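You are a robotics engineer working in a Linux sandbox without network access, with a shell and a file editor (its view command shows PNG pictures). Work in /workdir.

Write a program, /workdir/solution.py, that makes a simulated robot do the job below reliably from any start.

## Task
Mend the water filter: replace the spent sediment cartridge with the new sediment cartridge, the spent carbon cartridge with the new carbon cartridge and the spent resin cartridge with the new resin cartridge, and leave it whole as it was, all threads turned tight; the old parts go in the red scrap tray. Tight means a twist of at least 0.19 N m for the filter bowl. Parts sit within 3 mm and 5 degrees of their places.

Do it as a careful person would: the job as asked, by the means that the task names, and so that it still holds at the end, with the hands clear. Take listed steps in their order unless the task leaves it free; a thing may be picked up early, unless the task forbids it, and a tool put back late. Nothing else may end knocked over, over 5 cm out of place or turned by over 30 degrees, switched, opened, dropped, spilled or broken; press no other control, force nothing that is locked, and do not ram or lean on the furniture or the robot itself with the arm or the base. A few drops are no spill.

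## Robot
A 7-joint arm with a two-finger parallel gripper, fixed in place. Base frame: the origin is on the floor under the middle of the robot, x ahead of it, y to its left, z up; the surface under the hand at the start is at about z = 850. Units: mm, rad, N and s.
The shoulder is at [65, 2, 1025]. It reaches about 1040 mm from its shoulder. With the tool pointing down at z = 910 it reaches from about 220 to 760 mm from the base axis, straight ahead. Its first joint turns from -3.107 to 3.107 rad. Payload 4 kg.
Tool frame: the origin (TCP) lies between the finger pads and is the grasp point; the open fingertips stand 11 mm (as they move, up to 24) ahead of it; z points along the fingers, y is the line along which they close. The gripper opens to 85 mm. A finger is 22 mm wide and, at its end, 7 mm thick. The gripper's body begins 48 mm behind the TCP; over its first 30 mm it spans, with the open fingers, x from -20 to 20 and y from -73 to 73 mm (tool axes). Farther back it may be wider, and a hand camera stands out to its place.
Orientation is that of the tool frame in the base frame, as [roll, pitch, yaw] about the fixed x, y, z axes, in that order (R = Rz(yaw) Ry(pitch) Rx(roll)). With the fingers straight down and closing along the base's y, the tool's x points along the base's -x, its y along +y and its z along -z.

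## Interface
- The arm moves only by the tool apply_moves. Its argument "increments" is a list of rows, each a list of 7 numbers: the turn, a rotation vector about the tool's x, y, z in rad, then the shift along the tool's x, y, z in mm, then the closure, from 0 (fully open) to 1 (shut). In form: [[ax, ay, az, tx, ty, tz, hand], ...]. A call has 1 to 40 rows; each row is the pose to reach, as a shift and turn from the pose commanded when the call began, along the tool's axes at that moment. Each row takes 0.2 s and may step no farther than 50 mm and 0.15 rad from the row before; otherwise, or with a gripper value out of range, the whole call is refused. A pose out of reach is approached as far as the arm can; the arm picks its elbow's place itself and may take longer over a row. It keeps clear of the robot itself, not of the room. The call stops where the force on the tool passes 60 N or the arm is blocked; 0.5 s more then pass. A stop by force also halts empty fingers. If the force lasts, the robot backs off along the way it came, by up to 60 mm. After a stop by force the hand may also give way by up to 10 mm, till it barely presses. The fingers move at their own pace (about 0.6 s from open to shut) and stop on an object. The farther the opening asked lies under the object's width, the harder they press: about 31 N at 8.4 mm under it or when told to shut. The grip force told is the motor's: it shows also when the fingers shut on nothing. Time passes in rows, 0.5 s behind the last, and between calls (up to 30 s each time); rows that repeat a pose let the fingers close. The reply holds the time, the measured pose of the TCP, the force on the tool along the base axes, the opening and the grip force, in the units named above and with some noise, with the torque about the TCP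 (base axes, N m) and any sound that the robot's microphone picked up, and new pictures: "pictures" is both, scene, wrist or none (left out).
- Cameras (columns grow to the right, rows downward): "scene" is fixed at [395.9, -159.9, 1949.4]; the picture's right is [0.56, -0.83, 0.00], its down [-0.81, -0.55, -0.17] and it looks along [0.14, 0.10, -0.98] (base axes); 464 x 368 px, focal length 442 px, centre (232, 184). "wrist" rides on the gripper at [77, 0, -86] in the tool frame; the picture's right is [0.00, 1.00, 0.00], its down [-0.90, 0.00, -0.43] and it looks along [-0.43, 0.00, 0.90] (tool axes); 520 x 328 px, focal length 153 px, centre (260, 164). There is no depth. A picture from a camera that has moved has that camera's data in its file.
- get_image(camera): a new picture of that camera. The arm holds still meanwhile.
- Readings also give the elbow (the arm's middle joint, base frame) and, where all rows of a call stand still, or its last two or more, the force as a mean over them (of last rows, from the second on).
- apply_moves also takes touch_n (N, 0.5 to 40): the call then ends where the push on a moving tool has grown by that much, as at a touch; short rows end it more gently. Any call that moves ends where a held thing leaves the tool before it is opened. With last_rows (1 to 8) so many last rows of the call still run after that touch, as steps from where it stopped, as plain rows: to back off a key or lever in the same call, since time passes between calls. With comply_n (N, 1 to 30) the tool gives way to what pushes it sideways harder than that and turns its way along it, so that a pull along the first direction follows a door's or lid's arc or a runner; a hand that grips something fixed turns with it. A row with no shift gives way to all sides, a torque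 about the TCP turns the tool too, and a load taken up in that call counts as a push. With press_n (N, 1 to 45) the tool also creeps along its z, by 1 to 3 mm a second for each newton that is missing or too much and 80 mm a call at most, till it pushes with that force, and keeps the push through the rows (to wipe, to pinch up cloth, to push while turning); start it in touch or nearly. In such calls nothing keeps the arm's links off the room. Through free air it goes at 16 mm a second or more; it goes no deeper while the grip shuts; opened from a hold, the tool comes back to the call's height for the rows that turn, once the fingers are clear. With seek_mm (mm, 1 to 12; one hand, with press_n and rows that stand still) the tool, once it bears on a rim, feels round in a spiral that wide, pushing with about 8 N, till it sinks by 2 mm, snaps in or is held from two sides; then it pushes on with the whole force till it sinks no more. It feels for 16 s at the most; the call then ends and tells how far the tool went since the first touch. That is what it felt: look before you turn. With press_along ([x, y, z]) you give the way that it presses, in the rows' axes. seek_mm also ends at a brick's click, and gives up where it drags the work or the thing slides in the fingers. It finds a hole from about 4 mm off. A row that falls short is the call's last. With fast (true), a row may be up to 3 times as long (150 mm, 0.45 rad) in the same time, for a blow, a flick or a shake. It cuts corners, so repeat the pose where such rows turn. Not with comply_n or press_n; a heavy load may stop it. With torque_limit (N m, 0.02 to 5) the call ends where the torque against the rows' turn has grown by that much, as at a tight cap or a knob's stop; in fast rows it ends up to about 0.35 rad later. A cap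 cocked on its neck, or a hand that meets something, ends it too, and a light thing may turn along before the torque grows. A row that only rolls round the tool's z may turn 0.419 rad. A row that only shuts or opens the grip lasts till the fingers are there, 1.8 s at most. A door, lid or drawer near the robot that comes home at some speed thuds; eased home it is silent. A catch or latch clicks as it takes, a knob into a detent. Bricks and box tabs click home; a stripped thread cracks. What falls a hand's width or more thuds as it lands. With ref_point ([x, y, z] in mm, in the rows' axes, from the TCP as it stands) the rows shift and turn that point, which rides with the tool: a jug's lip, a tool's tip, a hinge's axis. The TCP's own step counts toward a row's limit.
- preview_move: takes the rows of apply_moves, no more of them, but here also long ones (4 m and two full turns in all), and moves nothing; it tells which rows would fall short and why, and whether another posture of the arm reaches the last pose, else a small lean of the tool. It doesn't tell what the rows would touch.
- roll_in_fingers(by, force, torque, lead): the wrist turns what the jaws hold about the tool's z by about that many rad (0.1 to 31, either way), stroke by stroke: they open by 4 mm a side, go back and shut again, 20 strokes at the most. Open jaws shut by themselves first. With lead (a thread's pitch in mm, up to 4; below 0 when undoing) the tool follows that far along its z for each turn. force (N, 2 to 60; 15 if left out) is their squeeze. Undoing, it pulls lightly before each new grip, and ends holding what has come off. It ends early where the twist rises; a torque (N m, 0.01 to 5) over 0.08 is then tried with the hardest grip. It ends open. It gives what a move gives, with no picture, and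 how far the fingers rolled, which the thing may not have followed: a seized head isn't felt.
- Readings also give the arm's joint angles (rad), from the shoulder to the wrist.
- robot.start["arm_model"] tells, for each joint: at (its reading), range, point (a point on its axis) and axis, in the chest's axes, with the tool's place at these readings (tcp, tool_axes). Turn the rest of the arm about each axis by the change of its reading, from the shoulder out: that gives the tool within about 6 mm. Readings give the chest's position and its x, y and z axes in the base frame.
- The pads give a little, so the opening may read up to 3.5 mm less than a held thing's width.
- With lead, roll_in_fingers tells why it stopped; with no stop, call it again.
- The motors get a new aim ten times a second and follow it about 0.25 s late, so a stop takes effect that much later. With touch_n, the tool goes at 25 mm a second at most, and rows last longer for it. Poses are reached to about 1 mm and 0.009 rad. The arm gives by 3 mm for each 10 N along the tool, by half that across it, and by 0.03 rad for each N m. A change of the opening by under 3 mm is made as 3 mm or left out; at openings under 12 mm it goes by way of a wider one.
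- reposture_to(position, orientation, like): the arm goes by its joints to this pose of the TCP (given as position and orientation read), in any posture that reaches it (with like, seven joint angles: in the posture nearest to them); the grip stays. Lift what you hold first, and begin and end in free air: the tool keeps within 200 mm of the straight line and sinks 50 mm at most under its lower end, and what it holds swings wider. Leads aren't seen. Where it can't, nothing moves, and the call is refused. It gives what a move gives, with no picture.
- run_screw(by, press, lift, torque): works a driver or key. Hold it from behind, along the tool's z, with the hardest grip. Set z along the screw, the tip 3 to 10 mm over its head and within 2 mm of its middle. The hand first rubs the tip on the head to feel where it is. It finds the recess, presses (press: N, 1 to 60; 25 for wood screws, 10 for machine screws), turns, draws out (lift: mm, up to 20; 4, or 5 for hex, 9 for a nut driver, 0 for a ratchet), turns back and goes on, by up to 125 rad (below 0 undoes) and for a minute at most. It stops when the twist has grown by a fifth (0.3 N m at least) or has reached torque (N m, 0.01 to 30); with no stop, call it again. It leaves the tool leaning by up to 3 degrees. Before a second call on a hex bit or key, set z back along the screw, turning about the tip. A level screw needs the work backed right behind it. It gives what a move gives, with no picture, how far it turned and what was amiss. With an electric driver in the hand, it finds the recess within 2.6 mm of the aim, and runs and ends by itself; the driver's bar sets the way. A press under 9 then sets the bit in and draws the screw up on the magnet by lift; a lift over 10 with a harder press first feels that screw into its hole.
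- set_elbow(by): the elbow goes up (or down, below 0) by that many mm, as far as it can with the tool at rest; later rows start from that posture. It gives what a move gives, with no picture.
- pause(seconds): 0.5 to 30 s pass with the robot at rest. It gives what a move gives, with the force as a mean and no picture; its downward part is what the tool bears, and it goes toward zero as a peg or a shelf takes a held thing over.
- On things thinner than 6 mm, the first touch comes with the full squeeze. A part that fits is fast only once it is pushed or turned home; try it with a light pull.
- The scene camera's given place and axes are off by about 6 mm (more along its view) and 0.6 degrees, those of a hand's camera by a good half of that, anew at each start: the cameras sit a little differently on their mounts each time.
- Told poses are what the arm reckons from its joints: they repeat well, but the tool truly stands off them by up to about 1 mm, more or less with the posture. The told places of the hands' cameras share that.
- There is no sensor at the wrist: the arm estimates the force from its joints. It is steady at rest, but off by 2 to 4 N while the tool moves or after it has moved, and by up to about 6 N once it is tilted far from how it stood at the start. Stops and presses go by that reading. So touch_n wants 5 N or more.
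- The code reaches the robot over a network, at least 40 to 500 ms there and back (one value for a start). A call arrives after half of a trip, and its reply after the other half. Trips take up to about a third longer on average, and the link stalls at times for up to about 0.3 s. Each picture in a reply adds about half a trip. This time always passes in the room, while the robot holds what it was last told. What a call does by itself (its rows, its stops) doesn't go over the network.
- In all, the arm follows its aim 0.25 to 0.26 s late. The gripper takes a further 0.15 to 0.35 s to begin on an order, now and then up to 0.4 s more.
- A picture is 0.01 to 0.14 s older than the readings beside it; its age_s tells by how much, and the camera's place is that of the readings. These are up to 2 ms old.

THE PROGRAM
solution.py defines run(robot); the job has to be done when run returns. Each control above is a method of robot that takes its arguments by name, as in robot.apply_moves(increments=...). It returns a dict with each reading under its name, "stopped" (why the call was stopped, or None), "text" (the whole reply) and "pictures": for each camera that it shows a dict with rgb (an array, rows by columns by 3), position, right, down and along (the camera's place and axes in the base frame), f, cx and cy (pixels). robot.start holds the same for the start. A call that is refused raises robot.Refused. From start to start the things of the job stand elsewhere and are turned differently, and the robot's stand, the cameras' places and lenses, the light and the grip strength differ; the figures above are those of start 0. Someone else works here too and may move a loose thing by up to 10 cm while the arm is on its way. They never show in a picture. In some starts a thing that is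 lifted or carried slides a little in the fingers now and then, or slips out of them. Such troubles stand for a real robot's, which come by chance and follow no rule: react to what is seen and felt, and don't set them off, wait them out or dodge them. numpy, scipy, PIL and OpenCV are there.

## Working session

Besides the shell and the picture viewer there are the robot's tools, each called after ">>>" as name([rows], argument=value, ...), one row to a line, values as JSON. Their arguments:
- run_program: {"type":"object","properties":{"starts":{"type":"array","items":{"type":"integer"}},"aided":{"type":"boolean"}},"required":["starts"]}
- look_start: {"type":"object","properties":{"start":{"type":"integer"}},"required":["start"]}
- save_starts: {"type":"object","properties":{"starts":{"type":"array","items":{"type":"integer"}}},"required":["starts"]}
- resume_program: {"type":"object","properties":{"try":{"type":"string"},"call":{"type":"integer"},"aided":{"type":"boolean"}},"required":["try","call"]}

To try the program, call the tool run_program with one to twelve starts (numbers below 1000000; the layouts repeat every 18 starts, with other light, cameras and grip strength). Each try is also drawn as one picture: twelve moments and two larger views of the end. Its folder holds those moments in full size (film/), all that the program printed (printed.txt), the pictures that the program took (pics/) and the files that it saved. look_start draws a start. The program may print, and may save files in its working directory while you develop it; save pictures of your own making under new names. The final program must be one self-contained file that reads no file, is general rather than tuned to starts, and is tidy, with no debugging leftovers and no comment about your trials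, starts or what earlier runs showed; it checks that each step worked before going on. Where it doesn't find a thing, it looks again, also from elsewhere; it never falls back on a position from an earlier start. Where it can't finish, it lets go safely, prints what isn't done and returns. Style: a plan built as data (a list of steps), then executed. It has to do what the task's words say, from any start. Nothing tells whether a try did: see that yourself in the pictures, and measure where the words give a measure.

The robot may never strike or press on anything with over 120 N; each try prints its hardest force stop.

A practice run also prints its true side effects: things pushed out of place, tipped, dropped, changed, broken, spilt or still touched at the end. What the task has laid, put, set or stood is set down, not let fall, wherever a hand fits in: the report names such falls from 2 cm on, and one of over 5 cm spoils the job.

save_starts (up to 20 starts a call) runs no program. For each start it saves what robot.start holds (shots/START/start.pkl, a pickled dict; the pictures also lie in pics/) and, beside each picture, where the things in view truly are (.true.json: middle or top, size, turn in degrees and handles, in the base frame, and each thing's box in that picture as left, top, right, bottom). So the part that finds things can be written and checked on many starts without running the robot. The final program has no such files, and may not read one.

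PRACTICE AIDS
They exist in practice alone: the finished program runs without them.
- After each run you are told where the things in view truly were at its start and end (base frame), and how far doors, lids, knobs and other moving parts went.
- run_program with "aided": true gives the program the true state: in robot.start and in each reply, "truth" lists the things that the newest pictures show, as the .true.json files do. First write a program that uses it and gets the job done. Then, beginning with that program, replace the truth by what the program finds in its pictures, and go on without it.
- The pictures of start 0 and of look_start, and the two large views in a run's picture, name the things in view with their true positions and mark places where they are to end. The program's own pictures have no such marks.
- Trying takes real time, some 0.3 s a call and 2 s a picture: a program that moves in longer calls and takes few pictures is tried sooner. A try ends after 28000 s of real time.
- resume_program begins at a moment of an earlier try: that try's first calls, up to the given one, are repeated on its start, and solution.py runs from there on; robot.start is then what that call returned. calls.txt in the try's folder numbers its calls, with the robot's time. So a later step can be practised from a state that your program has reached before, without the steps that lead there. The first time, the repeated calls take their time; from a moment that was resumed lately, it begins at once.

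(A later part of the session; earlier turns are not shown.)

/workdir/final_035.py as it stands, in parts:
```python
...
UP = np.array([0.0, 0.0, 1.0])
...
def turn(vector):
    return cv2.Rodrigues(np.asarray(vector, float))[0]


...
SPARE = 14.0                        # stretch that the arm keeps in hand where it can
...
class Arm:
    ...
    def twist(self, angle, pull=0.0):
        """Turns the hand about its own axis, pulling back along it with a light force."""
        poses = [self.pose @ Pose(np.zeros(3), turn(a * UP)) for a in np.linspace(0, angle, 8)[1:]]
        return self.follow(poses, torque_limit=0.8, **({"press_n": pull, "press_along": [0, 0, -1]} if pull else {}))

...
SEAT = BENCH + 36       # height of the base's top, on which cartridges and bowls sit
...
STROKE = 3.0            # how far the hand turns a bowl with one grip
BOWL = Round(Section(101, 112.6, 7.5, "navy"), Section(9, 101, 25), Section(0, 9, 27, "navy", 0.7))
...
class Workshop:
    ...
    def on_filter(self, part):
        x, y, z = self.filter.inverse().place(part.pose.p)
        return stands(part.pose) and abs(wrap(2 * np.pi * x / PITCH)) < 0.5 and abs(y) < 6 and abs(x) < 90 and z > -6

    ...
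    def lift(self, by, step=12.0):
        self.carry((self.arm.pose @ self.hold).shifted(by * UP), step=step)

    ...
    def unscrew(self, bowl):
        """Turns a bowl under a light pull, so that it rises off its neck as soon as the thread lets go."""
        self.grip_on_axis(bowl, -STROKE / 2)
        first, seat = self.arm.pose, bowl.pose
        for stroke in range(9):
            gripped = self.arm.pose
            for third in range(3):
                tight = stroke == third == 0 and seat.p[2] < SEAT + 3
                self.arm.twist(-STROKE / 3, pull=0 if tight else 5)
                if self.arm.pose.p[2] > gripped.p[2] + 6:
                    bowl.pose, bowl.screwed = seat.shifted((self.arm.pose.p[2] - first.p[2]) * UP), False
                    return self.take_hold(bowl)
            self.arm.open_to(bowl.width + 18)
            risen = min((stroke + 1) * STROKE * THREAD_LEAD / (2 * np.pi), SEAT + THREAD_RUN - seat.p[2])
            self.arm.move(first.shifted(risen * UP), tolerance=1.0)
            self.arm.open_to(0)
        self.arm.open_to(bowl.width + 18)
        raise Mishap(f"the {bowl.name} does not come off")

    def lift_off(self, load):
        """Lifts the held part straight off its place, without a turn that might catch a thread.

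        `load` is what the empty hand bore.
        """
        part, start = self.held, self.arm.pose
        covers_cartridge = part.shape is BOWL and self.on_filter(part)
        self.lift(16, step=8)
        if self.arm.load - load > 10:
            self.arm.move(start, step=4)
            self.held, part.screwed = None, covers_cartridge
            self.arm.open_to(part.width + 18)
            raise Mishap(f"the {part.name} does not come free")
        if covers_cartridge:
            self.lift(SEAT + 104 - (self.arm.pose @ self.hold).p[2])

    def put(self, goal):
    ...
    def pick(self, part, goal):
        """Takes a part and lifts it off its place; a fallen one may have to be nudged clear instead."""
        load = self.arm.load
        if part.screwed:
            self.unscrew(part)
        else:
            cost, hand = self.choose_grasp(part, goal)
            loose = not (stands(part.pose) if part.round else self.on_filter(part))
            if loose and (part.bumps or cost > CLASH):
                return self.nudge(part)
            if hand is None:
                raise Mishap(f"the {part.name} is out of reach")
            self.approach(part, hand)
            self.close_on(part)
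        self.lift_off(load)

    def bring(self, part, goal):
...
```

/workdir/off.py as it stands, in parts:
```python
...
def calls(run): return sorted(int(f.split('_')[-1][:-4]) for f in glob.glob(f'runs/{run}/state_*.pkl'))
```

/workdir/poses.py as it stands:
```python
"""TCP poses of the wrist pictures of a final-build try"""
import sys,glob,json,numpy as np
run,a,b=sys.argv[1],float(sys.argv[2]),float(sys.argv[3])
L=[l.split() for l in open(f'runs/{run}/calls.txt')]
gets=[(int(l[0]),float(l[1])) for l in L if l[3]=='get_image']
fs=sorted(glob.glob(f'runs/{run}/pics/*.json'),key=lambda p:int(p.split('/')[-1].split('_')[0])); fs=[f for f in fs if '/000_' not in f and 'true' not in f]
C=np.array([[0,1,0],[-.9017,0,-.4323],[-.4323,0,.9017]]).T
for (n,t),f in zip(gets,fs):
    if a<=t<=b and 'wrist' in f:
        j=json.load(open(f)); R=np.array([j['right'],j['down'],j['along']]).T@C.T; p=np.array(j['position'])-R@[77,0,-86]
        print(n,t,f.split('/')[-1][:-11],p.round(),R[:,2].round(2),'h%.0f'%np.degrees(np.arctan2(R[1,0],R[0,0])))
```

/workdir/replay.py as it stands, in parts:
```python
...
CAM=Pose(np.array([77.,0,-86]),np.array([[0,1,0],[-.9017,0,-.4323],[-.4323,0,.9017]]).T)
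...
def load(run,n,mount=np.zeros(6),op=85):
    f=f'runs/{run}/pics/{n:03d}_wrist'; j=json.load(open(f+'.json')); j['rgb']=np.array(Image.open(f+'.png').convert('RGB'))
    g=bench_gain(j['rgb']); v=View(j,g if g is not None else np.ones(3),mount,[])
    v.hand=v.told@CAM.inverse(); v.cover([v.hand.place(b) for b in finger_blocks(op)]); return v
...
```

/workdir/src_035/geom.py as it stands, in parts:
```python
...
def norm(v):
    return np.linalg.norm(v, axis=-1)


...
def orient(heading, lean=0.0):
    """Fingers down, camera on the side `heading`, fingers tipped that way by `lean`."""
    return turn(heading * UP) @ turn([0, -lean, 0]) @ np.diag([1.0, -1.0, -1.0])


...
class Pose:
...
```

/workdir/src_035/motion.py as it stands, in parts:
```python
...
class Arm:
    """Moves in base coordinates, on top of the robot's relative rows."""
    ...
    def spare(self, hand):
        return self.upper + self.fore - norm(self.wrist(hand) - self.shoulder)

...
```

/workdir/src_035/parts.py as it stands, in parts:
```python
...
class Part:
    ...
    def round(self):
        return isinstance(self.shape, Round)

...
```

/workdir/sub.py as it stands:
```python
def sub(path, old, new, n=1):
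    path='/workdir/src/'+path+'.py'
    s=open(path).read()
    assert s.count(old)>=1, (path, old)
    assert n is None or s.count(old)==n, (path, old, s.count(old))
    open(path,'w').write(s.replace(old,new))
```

View /workdir/v/chk.png

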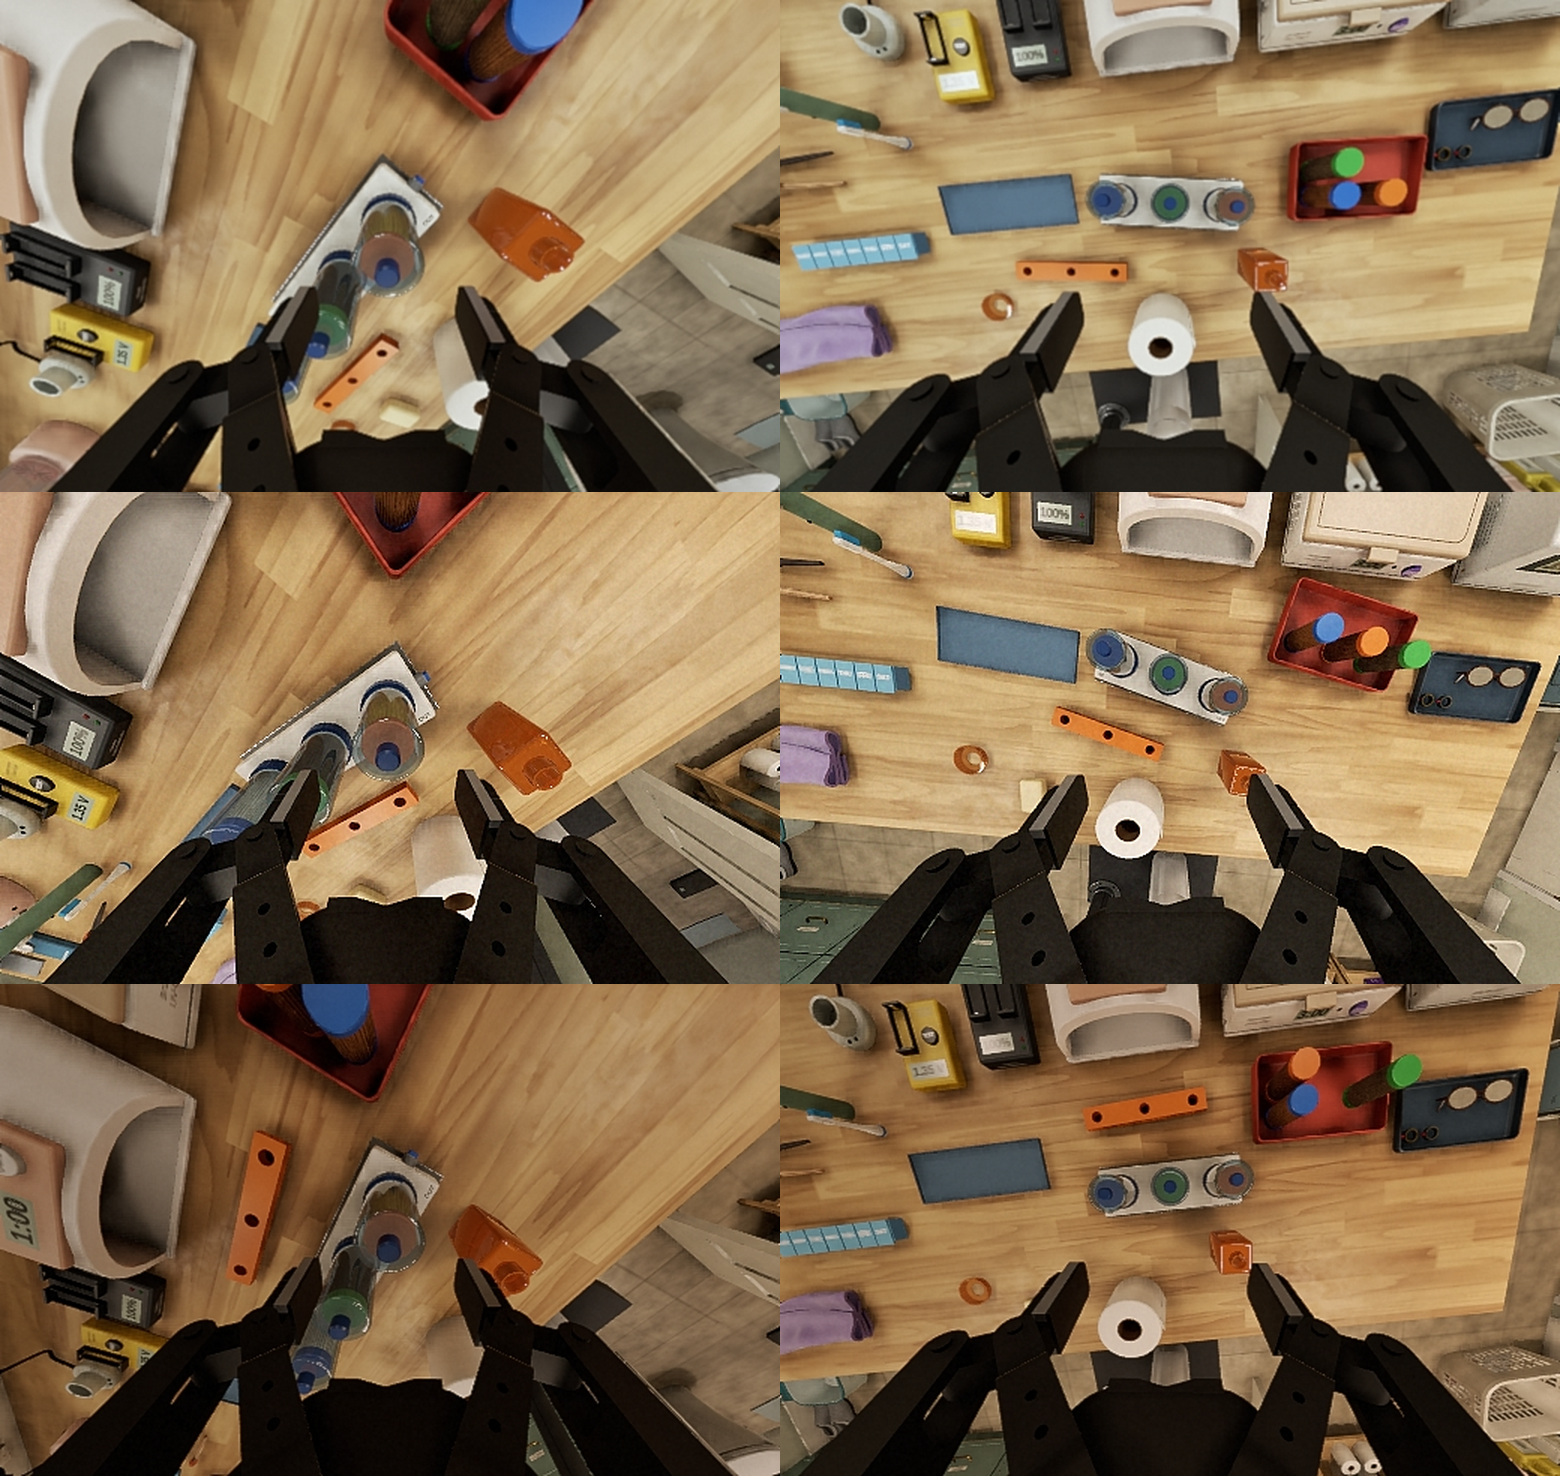

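```bash
cd /workdir && python3 poses.py 035_start210 50 86 | cut -c1-100; sed -n 40,101p runs/035_start210/calls.txt | awk '{printf "%s:%s:%s ", $1,$2,substr($4,1,5)}'; echo; python3 -c "
from PIL import Image
d='runs/035_start210/pics/'
import glob
wr=sorted(int(f.split('/')[-1].split('_')[0]) for f in glob.glob(d+'*_wrist.png'))
names=[max(n for n in wr if n<117),117,121,138]
W=Image.new('RGB',(1560,984))
for i,n in enumerate(names): W.paste(Image.open(d+'%03d_wrist.png'%n).convert('RGB').resize((780,492),Image.LANCZOS),((i%2)*780,(i//2)*492))
W.save('v/c210.png')
"
```

```text
33 51.8 039 [ 492. -307.  896.] [ 0.01  0.01 -1.  ] h50
36 56.1 043 [ 492. -306.  875.] [ 0.01  0.   -1.  ] h50
37 56.3 044 [ 492. -306.  875.] [ 0.01  0.   -1.  ] h50
40 60.1 047 [ 492. -306.  989.] [ 0.01  0.   -1.  ] h50
42 63.4 050 [ 657.  -48. 1079.] [-0.    0.01 -1.  ] h-5
44 66.0 052 [ 459.  -32. 1179.] [ 0.25 -0.02 -0.97] h-4
47 68.8 055 [ 658.  -48. 1079.] [-0. -0. -1.] h-5
49 72.7 058 [ 730.   12. 1083.] [ 0.17  0.   -0.99] h-85
51 75.9 060 [ 733.   11. 1028.] [ 0.08  0.   -1.  ] h-85
54 79.9 064 [735.  12. 977.] [ 0.   -0.01 -1.  ] h-85
40:60.1:get_i 41:63.3:apply 42:63.4:get_i 43:65.9:apply 44:66.0:get_i 45:66.2:get_i 46:68.7:apply 47:68.8:get_i 48:72.6:apply 49:72.7:get_i 50:75.8:apply 51:75.9:get_i 52:77.0:apply 53:79.8:apply 54:79.9:get_i 55:81.0:apply 56:82.7:apply 57:85.1:apply 58:87.1:apply 59:89.2:apply 60:90.8:apply 61:94.4:apply 62:97.0:apply 63:98.7:apply 64:100.8:apply 65:102.8:apply 66:104.9:apply 67:107.4:apply 68:111.2:apply 69:113.6:apply 70:114.6:apply 71:116.5:apply 72:118.6:apply 73:120.6:apply 74:122.8:apply 75:124.8:apply 76:128.4:apply 77:131.0:apply 78:132.7:apply 79:134.8:apply 80:136.8:apply 81:138.9:apply 82:141.3:apply 83:145.0:apply 84:147.6:apply 85:149.5:apply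 86:151.6:apply 87:153.7:apply 88:156.0:apply 89:158.0:apply 90:161.6:apply 91:164.2:apply 92:166.1:apply 93:168.2:apply 94:170.9:apply 95:171.0:get_i 96:172.3:apply 97:173.4:apply 98:176.5:apply 99:176.6:get_i 100:177.7:apply 101:179.6:apply 
```

View /workdir/v/c210.png

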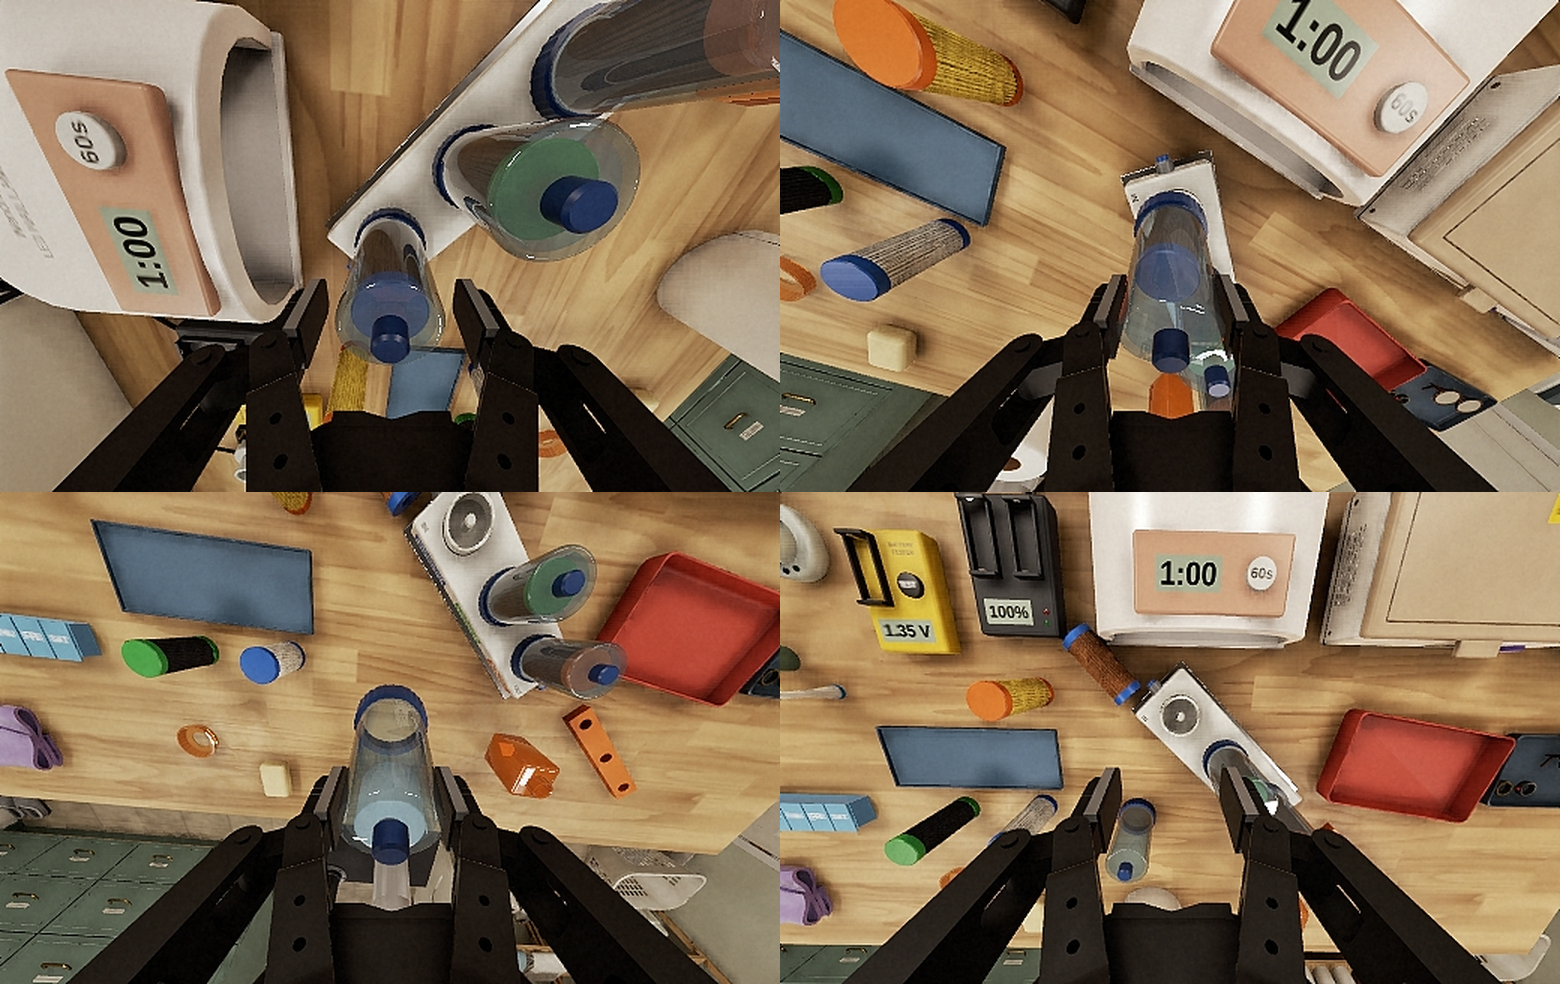

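```bash
cd /workdir && cat > /tmp/u.py <<'E'
import sys,glob,json,pickle,numpy as np
sys.path.insert(0,'/workdir')
from replay import *
st=pickle.load(open(sorted(glob.glob('shots/*/start.pkl'))[0],'rb'))
class R: start=st
arm=Arm(R)
print('reach',arm.upper+arm.fore,'hand',arm.hand_length)
for z in (977,985,1005,1020): print(z,round(arm.spare(Pose(np.array([735,12.,z]),orient(0))),1))
def seq(run):
    L=[l.split() for l in open(f'runs/{run}/calls.txt')]
    gets=[(int(l[0]),float(l[1])) for l in L if l[3]=='get_image']
    fs=sorted(glob.glob(f'runs/{run}/pics/*.json'),key=lambda p:int(p.split('/')[-1].split('_')[0])); fs=[f for f in fs if '/000_' not in f and 'true' not in f]
    out=[]
    for (n,t),f in zip(gets,fs):
        if 'wrist' in f:
            j=json.load(open(f)); Rm=np.array([j['right'],j['down'],j['along']]).T@CAM.R.T; out.append((n,Pose(np.array(j['position'])-Rm@CAM.p,Rm)))
    return out
rows=[]
for run in sorted(glob.glob('runs/027_*')+glob.glob('runs/034_*')+glob.glob('runs/035_*')):
    s=seq(run[5:])
    for (n,a),(m,b) in zip(s,s[1:]):
        if m-n>25: rows.append((arm.spare(a),run[5:],(b.p-a.p).round(1),m-n))
rows.sort(key=lambda r:r[0])
for r in rows[:14]: print(round(r[0]),*r[1:])
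rest=rows[14:]; d=np.array([r[2] for r in rest]); print(len(rest),'rest: lateral mean/max',norm(d[:,:2]).mean().round(1),norm(d[:,:2]).max().round(1),'rise',d[:,2].min(),d[:,2].mean().round(),d[:,2].max())
for r in sorted(rest,key=lambda r:-norm(r[2][:2]))[:6]: print(round(r[0]),*r[1:])
E
python3 /tmp/u.py; grep -n "^STROKE\|^THREAD_LEAD\|^PITCH\|^TIGHT" src/*.py
```

```text
reach 735.182521396295 hand 309.50287559245714
977 11.1
985 8.2
1005 0.5
1020 -5.5
11 035_start210 [-2.  -6.4 27.5] 41
11 034_start120 [ 0.3 -1.2 23.8] 40
12 034_start138 [ 1.5  3.8 24.3] 40
12 034_start156 [-0.5  0.  18.4] 40
12 027_start102 [ 0.1 -0.6 15.3] 41
33 027_start100 [-0.9 -0.5 26.4] 42
36 035_start208 [ 0.1 -0.3 20.2] 40
44 027_start102 [ 0.9 -0.9 21.2] 41
52 035_start210 [-0.3  0.2 28.4] 40
55 034_start156 [ 0.1 -1.8 16.3] 40
59 034_start138 [ 2.9  2.6 21. ] 41
60 034_start120 [-0.6 -1.  18.2] 40
64 027_start102 [-0.2 -0.4 22.1] 40
76 035_start205 [-0.  -0.5 19.1] 40
94 rest: lateral mean/max 1.1 4.5 rise 15.0 21.0 30.9
98 034_start138 [ 3.   3.4 17.4] 40
140 027_start109 [-0.7 -2.7 18.7] 40
170 027_start107 [-1.5 -2.2 20.4] 40
81 027_start109 [-0.5 -2.5 18.9] 43
146 034_start116 [-0.  -2.3 17.7] 40
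217 034_start122 [ 2.2 -0.6 19.8] 40
src/parts.py:9:PITCH = 82.0            # from one station of the filter to the next
src/parts.py:12:THREAD_LEAD = 3.0
src/parts.py:13:TIGHT = 0.5             # N m
src/parts.py:14:STROKE = 3.0            # how far the hand turns a bowl with one grip
```

```bash
cd /workdir && cat > solution.py <<'E'
def run(robot):
    s=robot.start; print(s['position'],s['orientation'],s['contact_force'],s['joint angles'])
    robot.get_image(camera='wrist')
E
```

```text
(no output)
```

>>> resume_program(try="035_start210", call=96)

```text
start 210: the program ran to its end; ended at 173 s after 1 calls; force stops 0; side effects: wfilter bowl is still touched; picture: runs/036_start210/film.png
truly, at the start (base frame, mm): water filter base middle [682.0, -50.0, 876.0], turned -130.0 degrees; new sediment cartridge middle [593.0, 203.0, 896.0], turned -36.0 degrees; new carbon cartridge middle [587.0, 323.0, 896.0], turned 63.0 degrees; new resin cartridge middle [765.0, 188.0, 896.0], turned 22.0 degrees; steady bar middle [682.0, -50.0, 995.0], turned -130.0 degrees; filter bowl middle [736.0, 13.0, 943.0], turned -130.0 degrees; filter bowl middle [682.0, -50.0, 943.0], turned -130.0 degrees; filter bowl middle [629.0, -112.0, 943.0], turned -130.0 degrees; spent sediment cartridge middle [736.0, 13.0, 932.0], turned -130.0 degrees; spent carbon cartridge middle [682.0, -50.0, 932.0], turned -130.0 degrees; spent resin cartridge middle [629.0, -112.0, 932.0], turned -130.0 degrees; red scrap tray top [675.0, -316.0, 854.0], turned -99.0 degrees; empty shampoo bottle middle [485.0, -140.0, 907.0], turned -93.0 degrees; toilet roll middle [385.0, 40.0, 900.0], turned -77.0 degrees; red scrap tray middle [675.0, -316.0, 865.0],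 turned -99.0 degrees
truly, at the end (base frame, mm): water filter base middle [688.0, -56.0, 876.0], turned -135.0 degrees; new sediment cartridge middle [593.0, 203.0, 896.0], turned -36.0 degrees; new carbon cartridge middle [587.0, 323.0, 896.0], turned 63.0 degrees; new resin cartridge middle [765.0, 188.0, 896.0], turned 22.0 degrees; steady bar middle [492.0, -306.0, 858.0], turned -131.0 degrees; filter bowl middle [734.0, 11.0, 987.0], turned 134.0 degrees; filter bowl middle [688.0, -56.0, 943.0], turned -135.0 degrees; filter bowl middle [631.0, -114.0, 943.0], turned -135.0 degrees; spent sediment cartridge middle [742.0, 12.0, 949.0], turned -145.0 degrees; spent carbon cartridge middle [688.0, -55.0, 932.0], turned -134.0 degrees; spent resin cartridge middle [631.0, -113.0, 932.0], turned -135.0 degrees; red scrap tray top [675.0, -316.0, 854.0], turned -99.0 degrees; nail lamp start button middle [867.0, -51.0, 958.0], slid to -0.0 (shut 0.0, open 3.0); nail lamp middle [900.0, -15.0, 903.0], turned -90.0 degrees; battery charger middle [895.0, 185.0, 869.0], turned -90.0 degrees; empty shampoo bottle middle [485.0, -140.0, 907.0], turned -93.0 degrees
truly, parts that move: nail lamp start button slides from 0 (shut) to 3 (open) mm: -0 at the start, -0 to -0 on the way, -0 at the end
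[730.0, 10.7, 1022.5] [3.115, -0.056, 0.522] [-1.1, -0.1, -1.2] [0.024, 0.953, 0.065, 0.415, -0.059, 1.712, 0.522]
```

>>> resume_program(try="035_start210", call=97)

```text
start 210: the program ran to its end; ended at 174 s after 1 calls; force stops 0; side effects: wfilter bowl is still touched; picture: runs/037_start210/film.png
truly, at the start (base frame, mm): water filter base middle [682.0, -50.0, 876.0], turned -130.0 degrees; new sediment cartridge middle [593.0, 203.0, 896.0], turned -36.0 degrees; new carbon cartridge middle [587.0, 323.0, 896.0], turned 63.0 degrees; new resin cartridge middle [765.0, 188.0, 896.0], turned 22.0 degrees; steady bar middle [682.0, -50.0, 995.0], turned -130.0 degrees; filter bowl middle [736.0, 13.0, 943.0], turned -130.0 degrees; filter bowl middle [682.0, -50.0, 943.0], turned -130.0 degrees; filter bowl middle [629.0, -112.0, 943.0], turned -130.0 degrees; spent sediment cartridge middle [736.0, 13.0, 932.0], turned -130.0 degrees; spent carbon cartridge middle [682.0, -50.0, 932.0], turned -130.0 degrees; spent resin cartridge middle [629.0, -112.0, 932.0], turned -130.0 degrees; red scrap tray top [675.0, -316.0, 854.0], turned -99.0 degrees; empty shampoo bottle middle [485.0, -140.0, 907.0], turned -93.0 degrees; toilet roll middle [385.0, 40.0, 900.0], turned -77.0 degrees; red scrap tray middle [675.0, -316.0, 865.0], turned -99.0 degrees
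truly, at the end (base frame, mm): water filter base middle [688.0, -56.0, 876.0], turned -135.0 degrees; new sediment cartridge middle [593.0, 203.0, 896.0], turned -36.0 degrees; new carbon cartridge middle [587.0, 323.0, 896.0], turned 63.0 degrees; new resin cartridge middle [765.0, 188.0, 896.0], turned 22.0 degrees; steady bar middle [492.0, -306.0, 858.0], turned -131.0 degrees; filter bowl middle [732.0, 6.0, 986.0], turned 134.0 degrees; filter bowl middle [688.0, -56.0, 943.0], turned -135.0 degrees; filter bowl middle [631.0, -114.0, 943.0], turned -135.0 degrees; spent sediment cartridge middle [741.0, 10.0, 949.0], turned -145.0 degrees; spent carbon cartridge middle [688.0, -55.0, 932.0], turned -134.0 degrees; spent resin cartridge middle [631.0, -113.0, 932.0], turned -135.0 degrees; red scrap tray top [675.0, -316.0, 854.0], turned -99.0 degrees; nail lamp start button middle [867.0, -51.0, 958.0], slid to -0.0 (shut 0.0, open 3.0); nail lamp middle [900.0, -15.0, 903.0], turned -90.0 degrees; battery charger middle [895.0, 185.0, 869.0], turned -90.0 degrees; empty shampoo bottle middle [485.0, -140.0, 907.0], turned -93.0 degrees
truly, parts that move: nail lamp start button slides from 0 (shut) to 3 (open) mm: -0 at the start, -0 to -0 on the way, -0 at the end
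[727.8, 5.8, 1020.6] [3.094, -0.032, 0.522] [-0.3, 0.8, -0.8] [0.035, 0.958, 0.079, 0.412, -0.038, 1.724, 0.524]
```

```bash
cd /workdir && cp final_035.py solution.py && ls -d runs/03[6-9]* && ls runs/03[6-9]*/pics | tail -20
```

```text
runs/036_start210
runs/037_start210
runs/036_start210/pics:
121_wrist.json
121_wrist.png

runs/037_start210/pics:
123_wrist.json
123_wrist.png
```

```bash
cd /workdir && python3 - <<'E'
from sub import sub
sub('motion','''        poses = [self.pose @ Pose(np.zeros(3), turn(a * UP)) for a in np.linspace(0, angle, 8)[1:]]
''','''        rows = int(np.ceil(abs(angle) / 0.145))
        poses = [self.pose @ Pose(np.zeros(3), turn(angle * (k + 1) / rows * UP)) for k in range(rows)]
''')
sub('job','''        first, seat = self.arm.pose, bowl.pose
        for stroke in range(9):
            gripped = self.arm.pose
            for third in range(3):
                tight = stroke == third == 0 and seat.p[2] < SEAT + 3
                self.arm.twist(-STROKE / 3, pull=0 if tight else 5)
''','''        first, seat = self.arm.pose, bowl.pose
        pieces = 3 if self.arm.spare(first) > 2 * SPARE else 7  # a stretched arm has little room to rise
        for stroke in range(9):
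            gripped = self.arm.pose
            for piece in range(pieces):
                tight = stroke == 0 and piece < pieces // 3 and seat.p[2] < SEAT + 3
                self.arm.twist(-STROKE / pieces, pull=0 if tight else 5)
''')
sub('job','def lift_off(self, load):','def lift_off(self, load, covers_cartridge):')
sub('job','''        covers_cartridge = part.shape is BOWL and self.on_filter(part)
        self.lift(16, step=8)
''','''        self.lift(16, step=4 if covers_cartridge else 8)
''')
sub('job','''            self.lift(SEAT + 104 - (self.arm.pose @ self.hold).p[2])
''','''            self.lift(SEAT + 104 - (self.arm.pose @ self.hold).p[2], step=8)
''')
sub('job','''        load = self.arm.load
        if part.screwed:''','''        load, covers_cartridge = self.arm.load, part.shape is BOWL and self.on_filter(part)
        if part.screwed:''')
sub('job','        self.lift_off(load)\n','        self.lift_off(load, covers_cartridge)\n')
E
python3 build.py final; diff solution.py final_035.py | grep -c '^<'; python3 -m py_compile solution.py && echo ok; awk 'length>120' solution.py | wc -l
```

```text
1943 lines
11
ok
0
```

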